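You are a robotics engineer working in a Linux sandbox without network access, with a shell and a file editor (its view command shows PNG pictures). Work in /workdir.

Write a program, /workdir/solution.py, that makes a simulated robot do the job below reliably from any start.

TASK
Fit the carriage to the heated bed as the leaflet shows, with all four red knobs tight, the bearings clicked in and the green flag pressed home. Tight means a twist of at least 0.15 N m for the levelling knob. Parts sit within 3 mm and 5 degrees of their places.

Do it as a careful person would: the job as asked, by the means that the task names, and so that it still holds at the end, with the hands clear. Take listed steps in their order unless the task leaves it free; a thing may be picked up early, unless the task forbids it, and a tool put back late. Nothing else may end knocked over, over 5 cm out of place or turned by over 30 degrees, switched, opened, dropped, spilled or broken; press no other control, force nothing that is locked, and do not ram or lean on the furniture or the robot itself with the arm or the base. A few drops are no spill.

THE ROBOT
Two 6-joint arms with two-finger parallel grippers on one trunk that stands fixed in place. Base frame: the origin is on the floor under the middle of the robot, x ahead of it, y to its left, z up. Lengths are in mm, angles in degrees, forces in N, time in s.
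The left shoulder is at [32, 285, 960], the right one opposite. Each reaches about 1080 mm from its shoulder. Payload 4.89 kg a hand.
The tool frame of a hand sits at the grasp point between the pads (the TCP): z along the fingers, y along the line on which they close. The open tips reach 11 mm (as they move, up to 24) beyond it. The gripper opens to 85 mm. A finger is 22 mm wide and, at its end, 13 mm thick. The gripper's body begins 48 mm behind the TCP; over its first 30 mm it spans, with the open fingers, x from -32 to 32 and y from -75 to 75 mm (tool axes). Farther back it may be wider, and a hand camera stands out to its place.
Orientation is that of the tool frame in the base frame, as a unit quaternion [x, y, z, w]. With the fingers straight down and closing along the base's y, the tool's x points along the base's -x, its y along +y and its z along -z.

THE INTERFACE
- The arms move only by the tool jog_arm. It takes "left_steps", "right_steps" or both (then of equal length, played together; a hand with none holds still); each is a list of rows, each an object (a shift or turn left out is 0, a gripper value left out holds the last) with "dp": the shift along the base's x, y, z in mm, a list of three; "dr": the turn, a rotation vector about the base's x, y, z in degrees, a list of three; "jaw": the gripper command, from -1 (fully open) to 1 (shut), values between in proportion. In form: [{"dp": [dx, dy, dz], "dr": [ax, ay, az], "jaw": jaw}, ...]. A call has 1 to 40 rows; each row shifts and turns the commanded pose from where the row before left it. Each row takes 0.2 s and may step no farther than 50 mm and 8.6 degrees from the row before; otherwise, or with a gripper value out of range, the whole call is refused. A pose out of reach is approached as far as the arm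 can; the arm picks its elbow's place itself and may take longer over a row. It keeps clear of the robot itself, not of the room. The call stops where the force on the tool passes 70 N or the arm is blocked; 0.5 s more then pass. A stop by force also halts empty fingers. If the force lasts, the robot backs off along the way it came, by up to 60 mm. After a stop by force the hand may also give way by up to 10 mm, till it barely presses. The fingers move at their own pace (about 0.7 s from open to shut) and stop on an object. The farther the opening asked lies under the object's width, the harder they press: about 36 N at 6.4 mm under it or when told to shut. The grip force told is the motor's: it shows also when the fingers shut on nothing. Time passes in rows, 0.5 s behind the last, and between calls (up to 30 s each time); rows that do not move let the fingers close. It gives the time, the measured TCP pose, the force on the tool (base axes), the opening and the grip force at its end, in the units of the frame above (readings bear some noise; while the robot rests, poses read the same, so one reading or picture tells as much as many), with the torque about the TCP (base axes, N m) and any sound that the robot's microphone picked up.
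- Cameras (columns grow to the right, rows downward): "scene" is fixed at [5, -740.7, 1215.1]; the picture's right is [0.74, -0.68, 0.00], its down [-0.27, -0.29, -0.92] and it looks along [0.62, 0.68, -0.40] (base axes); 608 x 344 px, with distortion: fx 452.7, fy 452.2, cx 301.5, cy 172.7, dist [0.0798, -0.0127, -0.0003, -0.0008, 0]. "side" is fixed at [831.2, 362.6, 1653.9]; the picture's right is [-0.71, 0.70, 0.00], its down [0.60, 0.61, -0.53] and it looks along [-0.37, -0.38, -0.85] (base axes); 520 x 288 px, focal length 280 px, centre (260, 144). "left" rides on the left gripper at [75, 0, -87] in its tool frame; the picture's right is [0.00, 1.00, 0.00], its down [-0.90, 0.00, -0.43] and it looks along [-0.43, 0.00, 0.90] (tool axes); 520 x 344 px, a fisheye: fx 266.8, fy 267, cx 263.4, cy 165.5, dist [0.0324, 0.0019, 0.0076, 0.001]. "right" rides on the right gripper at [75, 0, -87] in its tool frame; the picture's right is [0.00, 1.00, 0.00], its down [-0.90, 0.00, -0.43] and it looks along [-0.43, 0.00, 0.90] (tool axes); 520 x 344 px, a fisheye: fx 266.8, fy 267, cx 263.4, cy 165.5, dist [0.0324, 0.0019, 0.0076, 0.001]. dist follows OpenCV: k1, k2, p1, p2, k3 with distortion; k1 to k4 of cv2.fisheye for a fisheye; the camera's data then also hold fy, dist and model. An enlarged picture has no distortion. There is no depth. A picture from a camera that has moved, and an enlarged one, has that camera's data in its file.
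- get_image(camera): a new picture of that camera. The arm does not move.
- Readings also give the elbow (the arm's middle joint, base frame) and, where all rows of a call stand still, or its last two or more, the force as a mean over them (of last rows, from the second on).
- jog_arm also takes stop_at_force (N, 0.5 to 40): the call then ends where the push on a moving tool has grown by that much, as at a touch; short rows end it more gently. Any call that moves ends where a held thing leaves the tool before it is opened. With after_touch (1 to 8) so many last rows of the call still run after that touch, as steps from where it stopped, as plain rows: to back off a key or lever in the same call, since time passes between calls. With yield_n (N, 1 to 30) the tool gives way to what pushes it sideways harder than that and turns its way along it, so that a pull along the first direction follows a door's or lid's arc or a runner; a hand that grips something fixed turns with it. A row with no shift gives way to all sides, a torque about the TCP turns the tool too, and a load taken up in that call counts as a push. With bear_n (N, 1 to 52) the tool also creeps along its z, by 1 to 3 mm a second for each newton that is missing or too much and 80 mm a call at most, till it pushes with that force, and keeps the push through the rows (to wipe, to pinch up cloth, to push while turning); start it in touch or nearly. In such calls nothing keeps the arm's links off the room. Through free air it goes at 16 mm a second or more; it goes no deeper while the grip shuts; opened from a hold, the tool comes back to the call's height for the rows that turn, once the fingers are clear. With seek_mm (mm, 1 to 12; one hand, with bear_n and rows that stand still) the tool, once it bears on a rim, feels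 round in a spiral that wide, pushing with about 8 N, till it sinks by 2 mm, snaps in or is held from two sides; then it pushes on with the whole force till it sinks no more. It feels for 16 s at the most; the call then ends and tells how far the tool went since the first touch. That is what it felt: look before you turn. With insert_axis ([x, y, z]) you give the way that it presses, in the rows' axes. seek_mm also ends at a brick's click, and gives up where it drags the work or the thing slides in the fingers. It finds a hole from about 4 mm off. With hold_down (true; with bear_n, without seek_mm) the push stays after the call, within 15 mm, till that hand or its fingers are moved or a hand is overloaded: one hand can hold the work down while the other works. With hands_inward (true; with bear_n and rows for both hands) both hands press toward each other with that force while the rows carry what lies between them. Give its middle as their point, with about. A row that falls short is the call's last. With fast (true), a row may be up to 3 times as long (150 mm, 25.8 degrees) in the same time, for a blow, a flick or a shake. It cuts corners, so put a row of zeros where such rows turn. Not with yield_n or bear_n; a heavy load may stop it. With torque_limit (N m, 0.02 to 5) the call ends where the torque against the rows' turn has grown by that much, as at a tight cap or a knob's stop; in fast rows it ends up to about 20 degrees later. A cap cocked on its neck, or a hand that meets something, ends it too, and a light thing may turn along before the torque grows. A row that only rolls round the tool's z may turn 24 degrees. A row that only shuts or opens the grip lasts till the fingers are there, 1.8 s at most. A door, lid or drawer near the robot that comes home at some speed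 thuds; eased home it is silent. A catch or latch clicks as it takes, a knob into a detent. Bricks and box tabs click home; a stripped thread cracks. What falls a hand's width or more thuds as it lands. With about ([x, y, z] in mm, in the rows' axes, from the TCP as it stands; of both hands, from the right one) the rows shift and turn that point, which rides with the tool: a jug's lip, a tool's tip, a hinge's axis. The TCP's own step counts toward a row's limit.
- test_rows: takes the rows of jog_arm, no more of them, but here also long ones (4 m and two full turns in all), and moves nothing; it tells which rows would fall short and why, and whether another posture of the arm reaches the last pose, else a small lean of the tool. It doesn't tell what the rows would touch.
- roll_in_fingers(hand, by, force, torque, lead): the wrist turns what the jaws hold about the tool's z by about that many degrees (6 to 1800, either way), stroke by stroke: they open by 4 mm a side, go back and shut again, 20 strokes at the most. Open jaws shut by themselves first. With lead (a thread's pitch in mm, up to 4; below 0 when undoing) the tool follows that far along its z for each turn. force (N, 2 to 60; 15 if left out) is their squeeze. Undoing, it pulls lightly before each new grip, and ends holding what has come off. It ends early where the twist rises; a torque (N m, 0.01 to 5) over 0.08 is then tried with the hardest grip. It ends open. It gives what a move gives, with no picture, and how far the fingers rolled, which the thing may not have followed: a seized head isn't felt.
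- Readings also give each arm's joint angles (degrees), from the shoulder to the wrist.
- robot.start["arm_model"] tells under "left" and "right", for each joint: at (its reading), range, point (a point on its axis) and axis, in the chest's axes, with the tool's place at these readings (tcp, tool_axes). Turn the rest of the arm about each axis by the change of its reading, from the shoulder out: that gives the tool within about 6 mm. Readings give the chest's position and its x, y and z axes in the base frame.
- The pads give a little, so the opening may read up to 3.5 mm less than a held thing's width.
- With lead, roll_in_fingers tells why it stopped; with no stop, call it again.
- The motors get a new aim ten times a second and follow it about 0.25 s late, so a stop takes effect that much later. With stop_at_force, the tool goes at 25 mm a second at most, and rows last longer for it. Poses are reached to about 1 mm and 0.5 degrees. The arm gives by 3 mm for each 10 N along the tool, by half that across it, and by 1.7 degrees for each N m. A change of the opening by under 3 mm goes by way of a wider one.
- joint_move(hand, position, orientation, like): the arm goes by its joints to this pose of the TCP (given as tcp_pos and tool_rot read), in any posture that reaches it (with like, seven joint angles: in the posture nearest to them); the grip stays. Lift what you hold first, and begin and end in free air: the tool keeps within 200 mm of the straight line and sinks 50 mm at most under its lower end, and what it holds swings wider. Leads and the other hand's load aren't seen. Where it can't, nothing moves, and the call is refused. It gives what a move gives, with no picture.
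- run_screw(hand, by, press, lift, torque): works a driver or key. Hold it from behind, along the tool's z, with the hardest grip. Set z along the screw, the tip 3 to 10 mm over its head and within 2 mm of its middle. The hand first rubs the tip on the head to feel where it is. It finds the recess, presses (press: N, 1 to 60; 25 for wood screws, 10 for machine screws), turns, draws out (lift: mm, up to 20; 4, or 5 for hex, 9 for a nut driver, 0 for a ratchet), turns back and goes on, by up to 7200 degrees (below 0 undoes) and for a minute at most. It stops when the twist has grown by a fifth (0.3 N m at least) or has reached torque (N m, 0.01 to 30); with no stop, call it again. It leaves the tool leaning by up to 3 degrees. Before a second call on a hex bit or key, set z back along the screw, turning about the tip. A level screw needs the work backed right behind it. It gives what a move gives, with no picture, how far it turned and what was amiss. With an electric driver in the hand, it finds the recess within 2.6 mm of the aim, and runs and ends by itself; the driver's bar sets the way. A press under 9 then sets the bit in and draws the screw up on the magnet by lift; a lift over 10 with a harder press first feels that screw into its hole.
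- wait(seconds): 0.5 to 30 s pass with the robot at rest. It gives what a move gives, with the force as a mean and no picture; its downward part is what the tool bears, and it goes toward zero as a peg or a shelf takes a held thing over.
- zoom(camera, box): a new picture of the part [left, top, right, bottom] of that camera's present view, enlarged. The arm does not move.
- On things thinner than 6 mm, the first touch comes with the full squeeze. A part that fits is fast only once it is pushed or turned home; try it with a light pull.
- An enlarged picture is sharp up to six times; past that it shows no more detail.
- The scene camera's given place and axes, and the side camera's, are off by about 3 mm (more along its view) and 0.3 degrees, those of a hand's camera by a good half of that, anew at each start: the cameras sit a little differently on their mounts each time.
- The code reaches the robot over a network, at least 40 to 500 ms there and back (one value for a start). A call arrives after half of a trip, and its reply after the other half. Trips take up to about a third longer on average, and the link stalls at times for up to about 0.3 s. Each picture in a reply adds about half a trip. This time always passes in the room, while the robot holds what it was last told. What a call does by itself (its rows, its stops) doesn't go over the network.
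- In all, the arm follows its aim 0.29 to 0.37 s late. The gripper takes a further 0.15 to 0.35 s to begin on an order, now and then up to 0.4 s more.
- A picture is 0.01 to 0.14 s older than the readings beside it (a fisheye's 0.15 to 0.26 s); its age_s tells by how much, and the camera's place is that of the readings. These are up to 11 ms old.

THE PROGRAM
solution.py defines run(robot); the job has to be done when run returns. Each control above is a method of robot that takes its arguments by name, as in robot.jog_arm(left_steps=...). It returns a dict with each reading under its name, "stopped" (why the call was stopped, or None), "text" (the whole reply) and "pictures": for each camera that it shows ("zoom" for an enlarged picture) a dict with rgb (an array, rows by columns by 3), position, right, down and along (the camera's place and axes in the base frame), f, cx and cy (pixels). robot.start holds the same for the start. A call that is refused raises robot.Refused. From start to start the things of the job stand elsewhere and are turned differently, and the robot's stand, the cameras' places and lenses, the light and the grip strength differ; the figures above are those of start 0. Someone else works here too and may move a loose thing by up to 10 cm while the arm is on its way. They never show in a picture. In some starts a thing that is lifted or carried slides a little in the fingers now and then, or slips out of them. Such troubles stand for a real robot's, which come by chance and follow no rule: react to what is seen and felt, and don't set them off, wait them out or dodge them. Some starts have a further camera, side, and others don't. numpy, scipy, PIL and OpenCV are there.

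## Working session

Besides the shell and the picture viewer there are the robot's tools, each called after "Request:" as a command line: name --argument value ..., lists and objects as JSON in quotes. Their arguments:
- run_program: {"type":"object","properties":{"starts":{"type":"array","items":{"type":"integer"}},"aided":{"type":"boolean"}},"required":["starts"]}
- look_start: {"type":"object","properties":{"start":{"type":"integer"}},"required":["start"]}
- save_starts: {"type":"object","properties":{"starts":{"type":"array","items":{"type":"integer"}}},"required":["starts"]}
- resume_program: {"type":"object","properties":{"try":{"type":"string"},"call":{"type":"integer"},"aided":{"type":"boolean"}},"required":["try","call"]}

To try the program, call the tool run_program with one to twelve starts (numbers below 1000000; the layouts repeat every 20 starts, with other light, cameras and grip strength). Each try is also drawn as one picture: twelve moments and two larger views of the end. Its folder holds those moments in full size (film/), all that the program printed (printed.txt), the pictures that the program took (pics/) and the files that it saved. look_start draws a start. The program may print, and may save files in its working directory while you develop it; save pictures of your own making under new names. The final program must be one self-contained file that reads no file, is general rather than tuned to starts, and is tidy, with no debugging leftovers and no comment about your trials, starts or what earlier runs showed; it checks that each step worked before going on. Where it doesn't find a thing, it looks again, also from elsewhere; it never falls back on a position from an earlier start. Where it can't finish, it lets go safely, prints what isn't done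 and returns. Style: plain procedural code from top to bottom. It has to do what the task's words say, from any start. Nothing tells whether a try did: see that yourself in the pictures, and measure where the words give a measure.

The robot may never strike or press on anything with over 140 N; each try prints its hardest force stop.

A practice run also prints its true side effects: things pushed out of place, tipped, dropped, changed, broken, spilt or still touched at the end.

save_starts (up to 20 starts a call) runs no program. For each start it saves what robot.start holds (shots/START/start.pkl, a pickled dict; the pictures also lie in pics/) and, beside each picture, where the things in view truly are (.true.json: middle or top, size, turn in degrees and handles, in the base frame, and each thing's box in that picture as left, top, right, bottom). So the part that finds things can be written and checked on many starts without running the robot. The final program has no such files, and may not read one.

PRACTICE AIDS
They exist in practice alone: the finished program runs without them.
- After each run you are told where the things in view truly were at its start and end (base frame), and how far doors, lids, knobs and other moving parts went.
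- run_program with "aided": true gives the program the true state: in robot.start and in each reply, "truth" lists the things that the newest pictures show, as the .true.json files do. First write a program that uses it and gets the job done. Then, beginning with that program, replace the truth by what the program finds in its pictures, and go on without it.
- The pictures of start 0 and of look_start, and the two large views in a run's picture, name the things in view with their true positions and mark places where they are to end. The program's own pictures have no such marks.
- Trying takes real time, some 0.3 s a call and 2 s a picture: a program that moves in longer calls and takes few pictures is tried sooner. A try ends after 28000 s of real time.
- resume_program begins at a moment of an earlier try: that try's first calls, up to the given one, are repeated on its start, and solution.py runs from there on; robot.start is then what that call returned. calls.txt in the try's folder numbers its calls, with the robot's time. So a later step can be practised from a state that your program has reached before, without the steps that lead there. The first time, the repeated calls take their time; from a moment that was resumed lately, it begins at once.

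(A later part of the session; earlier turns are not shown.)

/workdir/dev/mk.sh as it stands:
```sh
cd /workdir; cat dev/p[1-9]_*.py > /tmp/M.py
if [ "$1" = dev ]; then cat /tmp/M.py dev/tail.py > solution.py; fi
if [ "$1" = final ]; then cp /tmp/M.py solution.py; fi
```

```bash
cd /workdir; cat dev/p6_grasp.py
```

```text
# ---------------------------------------------------------------- grasping

# the point between the pads, how far below it the fingertips reach (deepest and least), and the width along each closing axis
GRIPS = {
    "strain relief": ((12, 6, 12), (3.2, 1), {1: 14}),
    "short spacer": ((0, 0, 0), (4.5, -1), {1: 16}),
    "long spacer": ((0, 0, 0), (6, -1), {1: 16}),
    "carriage": ((0, 0, 15), (6, 2), {0: 36}),
    "knob": ((0, 0, 0), (3.2, 0), {1: 40}),
    "bearing": ((0, 0, 0), (4.8, 2.5), {1: 15}),
    "flag": ((0, 0, 16), (5, 1), {0: 10, 1: 18}),
}


def unspun(kind, held):
    """How a round part is turned about its own axis doesn't matter: turn it square to the fingers."""
    if kind not in ROUND:
        return held
    return held @ upright(0, 0, 0, heading(held[1 if abs(held[1, 2]) < 0.7 else 0, :2]) - 90)


def like_seats(kind, seat):
    """The seat in all the turns that the part's symmetry allows."""
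    spins = range(0, 360, 15) if kind in ROUND else (0, 180) if kind == "flag" else (0,)
    flips = (0, 180) if kind in ROUND and kind != "knob" else (0,)
    return np.array([seat @ upright(0, 0, 0, spin) @ frame(turn=(flip, 0, 0)) for spin in spins for flip in flips])


def grasp_poses(part):
    """The ways to take hold of the part, as (cost, tool pose, width) triples."""
    kind, pose = part["kind"], part["pose"]
    point, depths, widths = GRIPS[kind]
    closings = [(sign * pose[:3, axis], width) for axis, width in widths.items() for sign in SIGNS]
    asides = (0, 4, -4)
    if kind in ROUND:
        level, spins = pose @ upright(0, 0, 0, heading(pose[2, :2])), range(0, 360, 15)
        if abs(pose[2, 2]) < 0.85:
            spins, depths, asides = (0, 180, 8, -8, 172, 188), (max(4.8, depths[0] - 0.5), 2.5), (0, 4, -4, 11, -11)
            closings = [(sign * pose[:3, 2], np.ptp(SHAPES[kind]["edges"][:, 2])) for sign in SIGNS]
        else:
            closings = []
        closings += [((level @ upright(0, 0, 0, spin))[:3, 1], widths[1]) for spin in spins]
    for closing, width in (item for item in closings if abs(item[0][2]) < 0.55):
        across = np.cross(closing, (0, 0, -1)) / math.hypot(*closing[:2])
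        square = frame(place(pose, point))
        square[:3, :3] = np.c_[across, closing, np.cross(across, closing)]
        for pitch, rank, aside in itertools.product((0, 10, -10, 20, -20, 32, -32, 45, -45), range(3), asides):
            a = math.radians(pitch)
            bite = (np.interp(rank, (0, 2), depths) - 11 * abs(math.sin(a)) + aside * math.sin(a)) / math.cos(a)
            if bite > -4:
                grasp = square @ frame(turn=(0, pitch, 0)) @ frame((aside, 0, bite - tip_length(width)))
                yield 1.5 * rank + 0.6 * abs(aside) + 0.05 * abs(pitch) + 0.1 * norm(lean_of(grasp)), grasp, width


def reach_cost(hand, pose):
    left = min(reach_left(hand, shifted(pose, (0, 0, rise))) for rise in (0, 50))
    return abs(wrist_turn(hand, pose)) / 150 + max(0, 40 - left) / 25 if left > 0 else math.inf


def crowding(hand, pose, width, others):
    gap = clearance(hand, pose, width, others)
    return math.inf if gap < 0.8 else 0.7 * max(0, 6 - gap) + 0.05 * (25 - gap)


def plan_release(hand, kind, held, width, seats, others):
    """The best of the seats for a part held this way, as a (cost, seat) pair."""
    goals, best = seats @ inv(unspun(kind, held)), (math.inf, None)
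    costs = 0.1 * np.degrees(np.arccos(np.clip(-goals[:, 2, 2], -1, 1)))
    for k in costs.argsort():
        if costs[k] > min(6.2, best[0]):
            break
        cost = costs[k] + reach_cost(hand, goals[k])
        if cost < best[0]:
            best = min(best, (cost + crowding(hand, goals[k], width + 6, others), seats[k]), key=first)
    return best


def plan_grasp(part, seats):
    """The best grasp that also lets the part be set on one of the seats; None if there is none."""
    kind, others, own = part["kind"], obstacles(part), [(SHAPES[part["kind"]], part["pose"])]
    best, releases = {"cost": 24.0}, {}
    for (cost, pose, width), hand in itertools.product(sorted(grasp_poses(part), key=first), HANDS):
        if cost + 3 > best["cost"]:
            break
        cost += reach_cost(hand, pose) + norm(aim[hand][:3, 3] - pose[:3, 3]) / 400
        held = inv(pose) @ part["pose"]
        key = (hand, (unspun(kind, held).round(1) + 0.0).tobytes())
        if cost + releases.get(key, 0) >= best["cost"]:
            continue
        extra, spare = min(((0.3 * (11 - spare) + crowding(hand, pose, width + spare, others), spare) for spare in (11, 6)), key=first)
        if cost + extra < best["cost"] and clearance(hand, pose, width + spare, own) > 0.8:
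            if key not in releases:
                releases[key] = plan_release(hand, kind, held, width, seats, others)[0]
            if cost + extra + releases[key] < best["cost"]:
                best = {"cost": cost + extra + releases[key], "kind": kind, "hand": hand, "pose": pose, "width": width, "open": width + spare}
    return best if "hand" in best else None


def holds(load):
    return abs(opening(load["hand"]) - load["width"] + 0.7) < 2.6


def picture_of(robot, hand, kind, pose):
    return take_picture(robot, hand, middle_of(kind, pose), radius_of(kind) + 10)


def between_fingers(picture, load):
    """Where the picture shows the part in the tool's frame; None if it can't be made out.

    One picture can't tell a shift along the fingers from one across them: a large shift is taken for a slide downward.
    """
    shape, at = SHAPES[load["kind"]], picture["hand"][1]
    axes, pose, reaches = at[:3, :3], at @ load["held"], (1.0, 0.6, 0.4, 0.4)
    steady = search(shape, [pose], [picture], (7, 2, 0), 0.5, axes)[0][1]
    steady, share = fit(shape, steady, [picture], (2, 2, 0.15, 0.5, 1, 1.5), axes, reaches=reaches)
    if share > 0.6 and abs((steady - pose)[:3, 3] @ axes[:, 0]) < 2.8:
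        return inv(at) @ steady
    pivot, slant = at @ frame((0, 0, tip_length(load["width"]) - 6)), min(4.0, 120 / radius_of(load["kind"]))
    poses = [shifted(pivot @ frame(turn=(0, slant * k, 0)) @ inv(pivot) @ pose, (0, 0, -slide))
             for k in range(-5, 6) for slide in range(13)]
    slid, share = max((fit(shape, start, [picture], (0.3, 1, 2, 0.5, 4, 1.5), axes, reaches=reaches)
                       for _, start in search(shape, poses, [picture], (0, 2, 0), 0.7, axes)[:4]), key=lambda pair: pair[1])
    return inv(at) @ slid if share > 0.7 else None


def pick_up(robot, part, load):
    """Go down round the part, looking at it on the way, and lift it. False if it isn't in the hand then."""
    kind, hand, pose = part["kind"], load["hand"], part["pose"]
    use(robot, hand)
    set_opening(robot, hand, load["open"])
    if travel(robot, hand, shifted(load["pose"], (0, 0, 48))):
        return False
    forget(part)
    for height, pace in ((8, 5), (0, 2.5)):
        picture = picture_of(robot, hand, kind, pose)
        pose = search(SHAPES[kind], [pose], [picture], (4, 4, 0), 0.6)[0][1]
        pose, share = fit(SHAPES[kind], pose, [picture], ON_BENCH, reaches=(0.8, 0.5, 0.4))
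        if share < 0.4:
            break
        moved = middle_of(kind, pose) - middle_of(kind, part["pose"])
        goal = shifted(load["pose"], moved + (0, 0, height))
        off = goal[:3, 3] - tool(hand)[:3, 3]
        move(robot, hand, shifted(aim[hand], off * (1, 1, 0)), shifted(aim[hand], off), pace=pace, stop_at_force=5)
        if tool(hand)[2, 3] - goal[2, 3] > 2.2:
            break
    else:
        load.update(held=inv(tool(hand)) @ shifted(part["pose"], moved), home=tool(hand))
        load["held"][1, 3] -= place(load["held"], GRIPS[kind][0])[1]
        set_opening(robot, hand, 0)
        if holds(load):
            if not move(robot, hand, shifted(aim[hand], (0, 0, 12)), pace=3):
                move(robot, hand, shifted(aim[hand], (0, 0, 30)), pace=10)
            return holds(load)
        set_opening(robot, hand, load["open"])
    move(robot, hand, shifted(aim[hand], (0, 0, 48)), pace=10)
    return False


def push_down(robot, hand, goal, force):
    """Go down till the hand presses with this force. Returns how far above the goal it stands."""
    depth = tool(hand)[2, 3] - goal[2, 3] + 4 + 0.35 * force
    move(robot, hand, shifted(aim[hand], (0, 0, -depth)), pace=np.clip(force / 6, 0.8, 1.5), stop_at_force=force)
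    return tool(hand)[2, 3] - goal[2, 3]


def let_go(robot, load):
    """Ease the push off first, so that the arm doesn't spring back while the fingers open."""
    hand = load["hand"]
    jog(robot, hand, [{}, {}])
    for _ in range(5):
        push = now[hand + "_mean force"][2]
        if push < 2:
            break
        move(robot, hand, shifted(aim[hand], (0, 0, 0.25 * (push - 1))), pace=1.5)
    set_opening(robot, hand, load["width"] + 6)
    move(robot, hand, shifted(aim[hand], (0, 0, 20)), pace=5)
    move(robot, hand, shifted(aim[hand], (0, 0, 30)), pace=15)


def bench_seats(part):
    """For each way that the part may rest, beginning with the one in which it is fitted, its seats on a free spot."""
    kind, spot = part["kind"], free_spot(part)
    return [np.vstack([like_seats(kind, at_rest(kind, way, spot, yaw)) for yaw in range(0, int(max(30, period)), 30)])
            for way, period in LOOKS[kind][3]]


def set_down(robot, part, load):
    """Set the load down on a free spot near by, or else where it was taken."""
    kind, hand, goal = load["kind"], load["hand"], load["home"]
    part["pose"] = tool(hand) @ load["held"]
    for lift, seats in itertools.product((0, 7), bench_seats(part)):
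        seat = plan_release(hand, kind, load["held"], load["width"], shifted(seats, (0, 0, lift)), obstacles())[1]
        if seat is not None:
            goal = shifted(seat, (0, 0, -lift)) @ inv(unspun(kind, load["held"]))
            break
    if not travel(robot, hand, shifted(goal, (0, 0, 20)), load):
        push_down(robot, hand, goal, 4)
    part["pose"] = tool(hand) @ load["held"]
    let_go(robot, load)
```

```bash
cd /workdir; cat dev/p7_fit.py; cat dev/tail.py; cat dev/sum.py
```

```text
# ---------------------------------------------------------------- fitting the parts

# the part, what it is fitted to, and its seat there
STEPS = [
    ("strain relief", "bed", upright(-69, 79, 6)),
    ("short spacer", "bed", upright(*STUDS[0], 17)),
    *[("long spacer", "bed", upright(*stud, 15)) for stud in STUDS[1:]],
    ("carriage", "bed", upright(0, 0, 24)),
    *[("knob", "bed", upright(*STUDS[k], 33.5)) for k in (0, 2, 1, 3)],
    *[("bearing", "carriage", upright(*at, 13.2) @ LYING) for at in CRADLES],
    ("flag", "carriage", upright(*SOCKET, 4.6)),
]

# how high over its seat a part first meets what it goes onto, how high it stays when it is pushed on,
# how much higher than that it may seem to stay, and the push
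FITS = {"strain relief": (36, 0, 4, 8), "short spacer": (32, 0, 4, 8), "long spacer": (36, 0, 4, 8), "carriage": (18, 0, 4, 10),
        "knob": (14, 4.7, 6.3, 8), "bearing": (5.5, 0, 1.5, 5), "flag": (8.4, 0, 6.3, 17)}

# the parts that hold fast to their seats, and up to what height over them: there they must never be pulled at
CATCHES = {"knob": 8, "bearing": 1.5, "flag": 6}
TIGHT = 0.28


def fitted_shapes(but=None):
    return [(SHAPES[thing["kind"]], thing["pose"]) for thing in things if thing["kind"] in COUNTS and thing is not but]


def measure_base(robot, hand, base, point, carried):
    """The bed can shift a little in its blocks, and the carriage with it: measure it anew from where the hand is."""
    picture = take_picture(robot, hand, point, 115 if base["kind"] == "bed" else 50)
    shape, others = SHAPES[base["kind"]], [carried, *fitted_shapes(base)]
    pose = search(shape, [base["pose"]], [picture], (2, 2, 0), 0.5, others=others)[0][1]
    pose, share = fit(shape, pose, [picture], (0.5, 0.5, 0.01, 0.005, 0.005, 0.1), others=others, reaches=(0.8, 0.5, 0.4))
    if share > 0.5:
        base["pose"] = pose


def line_up(robot, load, base, seat, rise):
    """Bring the load over its seat and measure it there. Returns the tool's goal; None if the load is lost or sits badly."""
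    kind, hand = load["kind"], load["hand"]
    for _ in range(4):
        chosen = plan_release(hand, kind, load["held"], load["width"], like_seats(kind, base["pose"] @ seat), obstacles())[1]
        if chosen is None:
            return None
        over, chosen = shifted(chosen @ inv(unspun(kind, load["held"])), (0, 0, rise + 10)), inv(base["pose"]) @ chosen
        if travel(robot, hand, over, load):
            jog(robot, hand, [{}] * 4)
        held = between_fingers(picture_of(robot, hand, kind, tool(hand) @ load["held"]), load) if holds(load) else None
        if held is None:
            return None
        load["held"] = held
        if tuple(seat[:2, 3]) not in STUDS:
            measure_base(robot, hand, base, place(base["pose"], seat[:3, 3]), (SHAPES[kind], tool(hand) @ held))
        goal = base["pose"] @ chosen @ inv(unspun(kind, held))
        if norm(goal[:2, 3] - tool(hand)[:2, 3]) < 4.5 and norm(turn_between(goal, tool(hand))) < 5:
            return goal
    return None


def clicked():
    return any("snap" in sound for sound in sounds[-1:])


def insert(robot, load, base, seat):
    """Push the load onto its seat, feeling round for the way in if it stays on top. False if it won't go on or is lost.

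    A bearing that stays on an end wall of its cradle is tried a little farther along.
    """
    kind, hand = load["kind"], load["hand"]
    meets, stays, slack, force = FITS[kind]
    for along in (0, 1.3, -1.3, 2.6, -2.6) if kind == "bearing" else (0, 0, 0):
        goal = line_up(robot, load, base, shifted(seat, (along, 0, stays)), meets - stays)
        if goal is None:
            return False
        over = shifted(goal, (0, 0, meets - stays + 2.5))
        settle(robot, hand, over, 0.25)
        sounds.clear()
        gap = push_down(robot, hand, goal, force)
        if gap > slack and holds(load) and not clicked():
            jog(robot, hand, [{}] * 3, bear_n=min(10, force + 3), seek_mm=3 if kind == "bearing" else 4, insert_axis=[0, 0, -1])
            aim[hand] = tool(hand)
            gap = push_down(robot, hand, goal, max(3, force - now[hand + "_contact_force"][2]))
        if gap < slack or clicked() or not holds(load):
            return holds(load)
        move(robot, hand, shifted(aim[hand], (0, 0, over[2, 3] + 4 - aim[hand][2, 3])), pace=3)
    return False


def roll(robot, hand, step, count, sink=0.0, **options):
    """Turn the hand about the vertical in count steps. Returns why it was stopped, if it was."""
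    aim[hand] = nudged(aim[hand], np.array([0, 0, -sink, 0, 0, step]) * count, np.eye(3))
    return jog(robot, hand, [{"dp": [0, 0, -sink], "dr": [0, 0, step]}] * count + [{}, {}], **options)


def handiest(robot, poses):
    """The hand that gets to one of the poses best, and that pose. The other hand makes way."""
    hand, pose = min(itertools.product(HANDS, poses), key=lambda pair: reach_cost(*pair) + norm(tool(pair[0])[:3, 3] - pair[1][:3, 3]) / 200)
    use(robot, hand)
    return hand, pose


def tighten(robot, seat):
    """Screw down the knob that sits over this seat, stroke by stroke. True once it takes the twist."""
    middle = seat[:3, 3] + (0, 0, tip_length(40) - 2.5)
    hand = handiest(robot, [pointing(middle, yaw) for yaw in (0, 120, 240)])[0]
    start = pointing(middle, 150 - wrist_turn(hand, pointing(middle, 0)))
    set_opening(robot, hand, 49)
    travel(robot, hand, pointing(middle + (0, 0, 20), tool_yaw(aim[hand])))
    tight, gripped = False, True
    for _ in range(14):
        back = wrist_turn(hand, start) - wrist_turn(hand, aim[hand])
        count = math.ceil(abs(back) / 23.9 + 0.01)
        roll(robot, hand, back / count, count)
        move(robot, hand, start, pace=5, stop_at_force=8)
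        settle(robot, hand, start, 0.5)
        set_opening(robot, hand, 0)
        gripped = abs(opening(hand) - 39.3) < 2.6
        if gripped and roll(robot, hand, -16, 18, 0.06, torque_limit=0.15):
            for _ in range(8):
                tight = abs(now[hand + "_moment"][2]) >= TIGHT
                if tight or wrist_turn(hand, aim[hand]) < -160:
                    break
                roll(robot, hand, -3, 1)
        set_opening(robot, hand, 49)
        aim[hand] = tool(hand)
        move(robot, hand, pointing(middle + (0, 0, 20), tool_yaw(aim[hand])), pace=15)
        if tight or not gripped:
            break
    return tight


def press_home(robot, kind, seat):
    """Press on the part with the shut fingertips. True if they find its top at the height that it has when it is home."""
    top = np.r_[seat[:2, 3], top_of(kind, seat) + tip_length(0)]
    hand, goal = handiest(robot, [pointing(top, heading(seat[:3, 2 if kind == "bearing" else 1]) + turn) for turn in (90, -90)])
    set_opening(robot, hand, 0)
    if travel(robot, hand, shifted(goal, (0, 0, 14))):
        return False
    gap = push_down(robot, hand, goal, max(12, FITS[kind][3] + 4))
    move(robot, hand, shifted(aim[hand], (0, 0, 30)), pace=10)
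    return -2.5 < gap < 1.5


def seen_on_seat(robot, hand, kind, seat):
    """Where a picture shows the part on its seat; None if it isn't home."""
    shape, others, size = SHAPES[kind], [(SHAPES["bed"], known("bed")[0]["pose"]), *fitted_shapes()], radius_of(kind)
    for yaws in (None, bed_yaws(), bed_yaws()[1:]):
        pictures = (look_down(robot, [hand], middle_of(kind, seat), 160 + 1.2 * size, size + 10, yaws, [30]) if yaws
                    else [picture_of(robot, hand, kind, seat)])
        for picture in pictures:
            pose = search(shape, [seat], [picture], (2.5, 2.5, 0), 0.5, others=others)[0][1]
            pose, share = fit(shape, pose, [picture], (0.5, 0.5, 0.01, 0.005, 0.005, 1), others=others, reaches=(0.8, 0.5, 0.4))
            if share * max(0.75, colour_share(picture, kind, pose)) > 0.48:
                return pose
    return None


def make_fast(robot, part, seat):
    """Tighten or press home a part that sits on its seat, and note it as fitted if it then holds."""
    kind = part["kind"]
    seat = shifted(seat, (part["pose"][:3, 3] - seat[:3, 3]) * (1, 1, 0))
    return seat if (tighten(robot, seat) if kind == "knob" else press_home(robot, kind, seat)) else None


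def look_closely(robot, part):
    """Measure the part from near by. A round part that lies is seen best along its axis."""
    point, size, yaws = middle_of(part["kind"], part["pose"]), radius_of(part["kind"]), bed_yaws()
    if part["kind"] in ROUND and abs(part["pose"][2, 2]) < 0.7:
        along = heading(part["pose"][:3, 2])
        yaws = sorted([along, along + 180], key=lambda yaw: abs(wrap(yaw - yaws[0]))) + [along + 90, along - 90]
    pictures = look_down(robot, hands_for(point), point, 160 + 1.2 * size, 1.1 * size + 28, yaws, (0, 30))
    return bool(pictures) and locate(part, pictures[::-1])


def try_part(robot, part, base, seat):
    """Measure the part, take it and fit it. Returns its pose if that worked; if not, the part tells where to look for it.

    A part that can't be taken in a way that suits its seat is moved to a free spot, and turned over as far as the hand can.
    """
    kind, load, direct = part["kind"], None, False
    if look_closely(robot, part):
        off = inv(base["pose"] @ seat) @ part["pose"]
        shift, aligned = (base["pose"] @ seat)[:3, :3] @ off[:3, 3], (abs(off[2, 2]) if kind == "bearing" else off[2, 2]) > 0.97
        if aligned and norm(shift[:2]) < 4 and shift[2] < CATCHES.get(kind, -math.inf):
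            return make_fast(robot, part, base["pose"] @ seat)
        load = plan_grasp(part, like_seats(kind, base["pose"] @ shifted(seat, (0, 0, FITS[kind][1]))))
        direct = load is not None
        for seats in [] if direct else bench_seats(part):
            load = load or plan_grasp(part, seats)
    if not load:
        misses.append((kind, middle_of(kind, part["pose"])[:2]))
        return None
    hand = load["hand"]
    if not pick_up(robot, part, load):
        return None
    inserted = direct and insert(robot, load, base, seat)
    part["pose"] = tool(hand) @ load["held"]
    if inserted:
        let_go(robot, load)
        if kind in CATCHES:
            return make_fast(robot, part, base["pose"] @ seat)
        return seen_on_seat(robot, hand, kind, base["pose"] @ seat)
    if opening(hand) > 3:
        set_down(robot, part, load)
    return None


def fit_part(robot, kind, base, seat):
    """Fetch a part of this kind and fit it; after a mishap, find it again and start over."""
    near = base["pose"][:3, 3]
    for _ in range(15):
        look_for(robot, kind, near)
        if not likely(kind):
            break
        part = max(likely(kind), key=lambda part: min(part["score"], 0.3) - norm(part["pose"][:3, 3] - near) / 5000)
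        pose = try_part(robot, part, base, seat)
        forget(part)
        if pose is not None:
            things.append({"kind": kind, "pose": pose})
            return True
        near = np.r_[part["pose"][:2, 3], known("bench")[0]["pose"][2, 3]]
        look_at(robot, near)
    return False


def prepare(robot):
    """Find the bed and what stands round it, and tune both arms to it. Returns what is amiss, if anything."""
    if not find_bed(robot):
        return "the heated bed was not found"
    find_fixtures(robot, ["leaflet"])
    for hand in HANDS[::-1]:
        bed = calibrate(robot, hand)
        bed = calibrate(robot, hand) if bed is None else bed
        if bed is None:
            return "the heated bed could not be measured"
        if hand == "right":
            for kind in ("bench", "bed"):
                known(kind)[0]["pose"] = bed
        offset[hand] = known("bed")[0]["pose"] @ inv(bed)
        aim[hand] = offset[hand] @ aim[hand]
    find_fixtures(robot, ["leaflet", "rest"])
    for point in bench_points():
        look_at(robot, point)
    return None


def run(robot):
    note(robot.start)
    for hand in HANDS:
        offset[hand], mount[hand] = np.eye(4), np.eye(4)
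        aim[hand], lens[hand], arm[hand] = tool(hand), robot.start["pictures"][hand], robot.start["arm_model"][hand]
    amiss = prepare(robot)
    todo = list(STEPS)
    while todo and not amiss:
        kind, base, seat = todo[0]
        if fit_part(robot, kind, known(base)[0], seat):
            todo.pop(0)
        else:
            amiss = f"the {kind} could not be fitted"
    for hand in HANDS:
        travel(robot, hand, rest_pose(hand))
    print(f"Not done: {amiss}. Still to be fitted: {', '.join(step[0] for step in todo)}." if amiss else "All parts are fitted.")


# ---- development log
import pickle, time, traceback
_LOGF=open('log.txt','w'); _REC=[]; _N=[0]
def _ps(T): return str(np.round(T[:3,3],1).tolist()).replace(' ','')+str(np.round(turn_between(np.eye(4),T),1).tolist()).replace(' ','')
def _r(v,n=1): return str(np.round(v,n).tolist()).replace(' ','')
def _log(*a): print(f"{now.get('t',0):.0f}",*a,file=_LOGF,flush=True)
def _wrap(name,after):
    f=globals()[name]
    def g(*a,**k):
        before=(a[2]['pose'].copy() if name=='measure_base' else None); t=time.process_time()
        r=f(*a,**k); after(r,a,k,before,time.process_time()-t); return r
    globals()[name]=g
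_LAST={}
def _pic(r,a,k,b,t):
    r['n']=_N[0]; _N[0]+=1; _REC.append({'n':r['n'],'pose':r['pose'],'f':r['f'],'centre':r['centre'],'tool':r['hand'][1],'open':opening(a[1]),'fits':[],'t':now['t']})
_wrap('take_picture',_pic)
def _fit(r,a,k,b,t):
    kind=[n for n,s in SHAPES.items() if s is a[0]][0]; _LAST['share']=r[1]; _LAST['pose']=r[0]; _LAST['n']=a[2][-1]['n']
    for p in a[2]: _REC[p['n']]['fits']=_REC[p['n']]['fits'][-7:]+[(kind,r[0],r[1])]
    caller=traceback.extract_stack(limit=3)[0].name
    if caller in('pick_up','seen_on_seat'): _log('   ',caller,f"#{_LAST['n']} share {r[1]:.2f} col {colour_share(a[2][0],kind,r[0]):.2f}")
    if caller=='between_fingers': _LAST['steady']=r
_wrap('fit',_fit)
def _jog(r,a,k,b,t):
    h=a[1]; heard=[l for l in now['text'].splitlines() if l.startswith('heard') or 'first touch' in l]
    if heard or (r and not any(w in str(r) for w in('as much as was asked','torque grew'))): _log('    JOG',h,str(r)[30:150] if 'as much as was asked' not in str(r) else 'touch',heard,_r(tool(h)[:3,3]),'open',opening(h),'F',now[h+'_contact_force'])
_wrap('jog',_jog)
_wrap('locate',lambda r,a,k,b,t:_log('  locate',a[0]['kind'],f"#{a[1][0]['n']} sc {a[0]['score']:.2f}",r,_ps(a[0]['pose']),f"top {top_of(a[0]['kind'],a[0]['pose']):.1f} cpu {t:.0f}"))
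_wrap('plan_grasp',lambda r,a,k,b,t:_log('  plan',r and f"{r['hand']} cost {r['cost']:.1f} w {r['width']} open {r['open']} lean {norm(lean_of(r['pose'])):.0f}",f'cpu {t:.0f}'))
_wrap('pick_up',lambda r,a,k,b,t:_log('  pick',r,'open',opening(a[2]['hand'])))
def _bf(r,a,k,b,t):
    _log('  inhand',f"#{a[0]['n']} steady {_LAST['steady'][1]:.2f}",('SLID' if r is None else '')+' d '+_r((h:=inv(a[0]['hand'][1])@_LAST['steady'][0])[:3,3]-a[1]['held'][:3,3])+_r(turn_between(a[1]['held'],h)))
    if r is not None: _REC[a[0]['n']]['fits'].append((a[1]['kind'],a[0]['hand'][1]@r,1))
_wrap('between_fingers',_bf)
_wrap('measure_base',lambda r,a,k,b,t:_log('  base',f"#{_LAST['n']} {_LAST['share']:.2f}",_ps(inv(b)@a[2]['pose'])))
_wrap('push_down',lambda r,a,k,b,t:_log('  push gap',round(r,1),'xy',_r(tool(a[1])[:2,3]-a[2][:2,3]),'F',now.get(a[1]+'_mean force'),[s for s in sounds]))
_wrap('tighten',lambda r,a,k,b,t:_log('  tighten',r))
_wrap('press_home',lambda r,a,k,b,t:_log('  press_home',r))
_wrap('roll',lambda r,a,k,b,t:(a[2]==-16 or a[2]==-3) and _log('    roll',a[2],bool(r),'M',now[a[1]+'_moment'][2],'F',now.get(a[1]+'_mean force'),'open',opening(a[1])))
_wrap('seen_on_seat',lambda r,a,k,b,t:_log('  seated',a[2],None if r is None else _r(r[:3,3]-a[3][:3,3])))
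_wrap('set_down',lambda r,a,k,b,t:_log('  SET DOWN'))
_wrap('take_stock',lambda r,a,k,b,t:_log('  stock',f"#{a[0]['n']} cpu {t:.0f}",[(p['kind'][:2],round(float(p['score']),2)) for kk in COUNTS for p in likely(kk)] if now['t']>125 else ''))
_wrap('try_part',lambda r,a,k,b,t:_log('TRY',a[1]['kind'],'FAILED' if r is None else 'ok'))
_wrap('calibrate',lambda r,a,k,b,t:_log('calibrate',a[1],r is not None and _ps(r),_ps(mount[a[1]])))
_run=run
def run(robot):
    try: _run(robot)
    finally:
        _log('END cpu',round(time.process_time())); pickle.dump({'rec':_REC,'things':things},open('rec.pkl','wb'))
import sys,glob,re
"condensed logs: only what is unusual"
for d in sorted(glob.glob(f'/workdir/runs/{sys.argv[1]}_start*')):
    if len(sys.argv)>2 and d.split('start')[-1] not in sys.argv[2:]: continue
    L=open(d+'/log.txt').read().splitlines(); print('=====',d.split('/')[-1],L[-1],open(d+'/printed.txt').read().strip()[-200:])
    block=[]
    for l in L:
        block.append(l)
        if ' TRY ' in l:
            txt='\n'.join(block); gaps=re.findall(r'push gap (\S+)',txt)
            flags=[w for w in('SLID','SET DOWN','left the tool','pop','crack','thud') if w in txt]
            M=re.findall(r'roll -\d+ \w+ M (\S+)',txt); n=len(re.findall('roll -16',txt))
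            extra=f' strokes {n} M {M[n-1:]}' if n else ''
            pl=re.findall(r'plan (\w+) cost (\S+).* lean (\d+)',txt)
            stops=[x[:70] for x in re.findall(r'JOG \w+ stopped in row \d+ \(\w+ hand\): (.*)',txt) if not any(w in x for w in('it sank','as much as was','left the tool'))]
            print(l,pl[-1] if pl else '','gaps',' '.join(gaps),'snap' if 'snap' in txt else '',*flags,extra,*stops)
            block=[]
```

```bash
cd /workdir; sh dev/mk.sh; awk 'length>120' /tmp/M.py | wc -l; awk 'length>130' /tmp/M.py | wc -l; cat dev/ed.py; python3 -m pyflakes /tmp/M.py 2>&1 | head; python3 -m black --version; python3 -m autopep8 --version; ls runs | tail -12
```

```text
58
15
def sub(f,a,b):
    f=fn(f); s=open(f).read(); assert s.count(a)==1,(f,a,s.count(a)); open(f,'w').write(s.replace(a,b))
def cut(f,a,b,new):
    f=fn(f); s=open(f).read(); i=s.index(a); j=s.index(b,i+1) if b else len(s); open(f,'w').write(s[:i]+new+s[j:])
def fn(f):
    import glob; return glob.glob(f'/workdir/dev/p{f}_*.py')[0]
def put(name,new):
    "replace the top-level function called name"
    import glob,re
    for f in glob.glob('/workdir/dev/p[1-9]_*.py'):
        s=open(f).read(); m=re.search(r'^def '+name+r'\(.*?(?=\n\n\n|\Z)',s,re.S|re.M)
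        if m: open(f,'w').write(s[:m.start()]+new.strip('\n')+(s[m.end():] or '\n')); return
    raise KeyError(name)
python3.13: No module named pyflakes
020_start80
020_start83
020_start84
020_start87
021_start100
021_start101
021_start102
021_start103
021_start104
021_start107
022_start100
023_start100
python3.13: No module named black
python3.13: No module named autopep8
```

```bash
cd /workdir; cp -r dev dev_bak_ctx5; for f in dev/p[1-7]_*.py; do awk -v f=$f 'length>120 {print substr(f,6,1)":"FNR": "$0}' $f; done
```

```text
1:83:     return {"edges": np.vstack([np.zeros((0, 6)), *edges]), "solids": np.resize(np.array(planes, float), (min(1, len(planes)), 14, 4)),
1:141:     edges = np.vstack([outline((-210, 210), (3, 297), 0, 6), outline((-199, 199), (11, 102), 0, 6), line((0, 11, 0), (0, 190, 0), 4)])
1:143:     planes = [(*sheet[:3, 2], 0), (0, 0.975, 0.222, 190), (1, 0, 0, 210), (-1, 0, 0, 210), (0, 0, 1, 266), (0, 0, -1, 0)]
1:144:     return model([np.c_[place(sheet, edges[:, :3]), place(sheet, edges[:, 3:])]], planes, [(-210, 0, 0), (210, 195, 266)])
1:168:         box((-65.8, 65.8), (-49.8, 49.8), (0, 4), 8), *[box((65.8 * a, 89.7 * a), (-88.6, 88.6), (0, 4), 8) for a in SIGNS],
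1:170:         *[cradle(x, y, 4, 6) for x, y in CRADLES], *[box((x - 26, x + 26), (y - 10.9, y + 10.9), (4, 4.6)) for x, y in CRADLES],
1:177:                       marks(*[ring(0, 0, z * a, radius, 28) for a in SIGNS for z, radius in ((17.5, 7.5), (22.5, 6.3))])),
1:178:     "flag": joined(box((-2, 2), (-6, 6), (0, 9), 1.5), box((-5, 5), (-9, 9), (9, 22.5), 1.5), box((-1, 1), (-9, 9), (22.5, 36), 1.5)),
2:85:     """Solve for the unknowns of errors(unknowns), each held by a prior of spread give that is already drawn by so much."""
2:98:     """Refine a pose; give tells how freely it may shift and turn along the axes. Also returns the share of edges found."""
3:29:     return offset[hand] @ frame(now[hand + "_tcp_pos"], np.degrees(Rotation.from_quat(now[hand + "_tool_rot"]).as_rotvec()))
3:96:     points = np.vstack([joints, place(pose, [(0, 0, -242), (0, 0, -170), (0, 45, -70), (0, -45, -70), (75, 0, -100), (0, 0, -10)])])
3:119:     count = max(1, math.ceil(norm(end[:3, 3] - start[:3, 3]) / pace), math.ceil(math.hypot(by, norm(leans[1] - leans[0])) / 7.5))
3:139:         rows += [{"dp": (b[:3, 3] - a[:3, 3]).tolist(), "dr": turn_between(a, b).tolist()} for a, b in zip(path, path[1:])] + [{}]
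3:187:     seen_at = [search(SHAPES["bed"], [bed], [picture], (10, 10, 0), 1.0, picture["pose"][:3, :3])[0][1] for picture in pictures]
3:202:             return np.concatenate([((project({**p, "pose": p["pose"] @ tweak}, place(moved, points)) - pixels) * normals).sum(1)
4:11: # colour, the share of its picture in that colour, the spread of its spot, and the ways it rests with their turning periods
4:25:         hue, strength, brightness = cv2.split(cv2.cvtColor(cv2.GaussianBlur(picture["rgb"], (0, 0), 1), cv2.COLOR_RGB2HSV))
4:39:         mask = (cv2.erode(mask.astype(np.uint8), np.ones((2 * int(5 * scale) + 1,) * 2)) > 0) & (abs(np.log((grey + 10.0) / around)) > 0.18)
4:41:     heat = cv2.GaussianBlur(cv2.resize(mask.astype(np.float32), None, fx=1 / shrink, fy=1 / shrink, interpolation=cv2.INTER_AREA), (0, 0), 3)
4:90:         points = np.array([[(7.5 * math.cos(a), 7.5 * math.sin(a), z) for a in angles] for z in np.linspace(-15, 15, 7)])
4:109:         share = np.mean([fit(SHAPES[kind], pose, [picture], (0.3, 0.3, 0.01, 0.01, 0.01, 0.01), reaches=(0.6, 0.4))[1] for picture in pictures])
4:118:         step = math.degrees(2 * grain / norm(place(pose, SHAPES[kind]["edges"][:, :3])[:, :2] - point[:2], axis=1).max())
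4:119:         poses = [at_rest(kind, way, point, yaw) for yaw in np.linspace(0, period, math.ceil(period / step), endpoint=False)]
4:129:     """The best match of a part that may lie on something or lean on it; resting is how it looks in the first picture."""
4:141:         nudges = [np.array([0, 0, *nudge]) for nudge in itertools.product((-2.5, 0, 2.5), *[(-0.6 * step, 0, 0.6 * step)] * 2, (-9, 0, 9))]
4:142:         starts = [search(SHAPES[kind], [nudged(pose, nudge, pose[:3, :3]) for nudge in nudges], pictures, (3, 3, 0), 1.0)[0]
5:14:     return sorted((part for part in parts if part["kind"] == kind), key=lambda part: -part["score"])[:COUNTS[kind] - len(known(kind))]
5:33:     """How near the hand, its wrist and its load come to the others, up to 25 mm. A gap over a level top counts fourfold."""
5:58:         way = [shifted(pose, (0, 0, max(0, min(start[2, 3], goal[2, 3]) + rise - pose[2, 3]))) for pose in (start, goal)]
5:63:         tight = sum(max(0, 12 - clearance(hand, shifted(pose, (0, 0, -5)), opening(hand), others, load)) for pose in poses)
5:86:     """Take a picture of the point from this pose, with the fingers out of the way. None if the hand doesn't get there."""
5:96:     """Take pictures of the point, at these slants from straight above. The hands lean as little as their reach allows."""
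5:97:     tips = [np.zeros(3)] + [upright(0, 0, 0, way)[:3, 0] * size for size in range(8, 49, 8) for way in range(0, 360, 45)]
5:100:         poses = [viewing(point, distance, yaw, tip + (12 - 0.5 * slant) * across, 13.5 - 0.5 * slant) for slant in slants]
5:154:     pose = search(shape, [bed @ upright(*at, yaw) for yaw in np.arange(-21, 22, 1.5)], [picture], radii, 4, bed[:3, :3])[0][1]
5:165:         for picture, kind in itertools.product(missing and look_down(robot, hands_for(point), point, 520, 340, bed_yaws()), missing):
5:193:     """Where a part that shows at this point would rest: on the fitted carriage if that lies behind it, else on the bench."""
5:231:              if in_view(picture, project(picture, place(part["pose"], SHAPES[part["kind"]]["edges"][:, :3])), 20).all()])
5:236:         for shape, pose in [picture["hand"]] + [(SHAPES[thing["kind"]], thing["pose"]) for thing in known("leaflet") + known(kind)]:
5:269:     restings = [pose for score, pose in resting_matches(pictures[0], kind, ground, 16, max(1.0, radius_of(kind) / 50)) if score > 0.03]
6:5: # the point between the pads, how far below it the fingertips reach (deepest and least), and the width along each closing axis
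6:92:         extra, spare = min(((0.3 * (11 - spare) + crowding(hand, pose, width + spare, others), spare) for spare in (11, 6)), key=first)
6:97:                 best = {"cost": cost + extra + releases[key], "kind": kind, "hand": hand, "pose": pose, "width": width, "open": width + spare}
6:124:                        for _, start in search(shape, poses, [picture], (0, 2, 0), 0.7, axes)[:4]), key=lambda pair: pair[1])
7:18: FITS = {"strain relief": (36, 0, 4, 8), "short spacer": (32, 0, 4, 8), "long spacer": (36, 0, 4, 8), "carriage": (18, 0, 4, 10),
7:35:     pose, share = fit(shape, pose, [picture], (0.5, 0.5, 0.01, 0.005, 0.005, 0.1), others=others, reaches=(0.8, 0.5, 0.4))
7:41:     """Bring the load over its seat and measure it there. Returns the tool's goal; None if the load is lost or sits badly."""
7:44:         chosen = plan_release(hand, kind, load["held"], load["width"], like_seats(kind, base["pose"] @ seat), obstacles())[1]
7:82:             jog(robot, hand, [{}] * 3, bear_n=min(10, force + 3), seek_mm=3 if kind == "bearing" else 4, insert_axis=[0, 0, -1])
7:99:     hand, pose = min(itertools.product(HANDS, poses), key=lambda pair: reach_cost(*pair) + norm(tool(pair[0])[:3, 3] - pair[1][:3, 3]) / 200)
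7:135:     """Press on the part with the shut fingertips. True if they find its top at the height that it has when it is home."""
7:137:     hand, goal = handiest(robot, [pointing(top, heading(seat[:3, 2 if kind == "bearing" else 1]) + turn) for turn in (90, -90)])
7:154:             pose, share = fit(shape, pose, [picture], (0.5, 0.5, 0.01, 0.005, 0.005, 1), others=others, reaches=(0.8, 0.5, 0.4))
7:178:     """Measure the part, take it and fit it. Returns its pose if that worked; if not, the part tells where to look for it.
7:180:     A part that can't be taken in a way that suits its seat is moved to a free spot, and turned over as far as the hand can.
7:185:         shift, aligned = (base["pose"] @ seat)[:3, :3] @ off[:3, 3], (abs(off[2, 2]) if kind == "bearing" else off[2, 2]) > 0.97
7:264:     print(f"Not done: {amiss}. Still to be fitted: {', '.join(step[0] for step in todo)}." if amiss else "All parts are fitted.")
```

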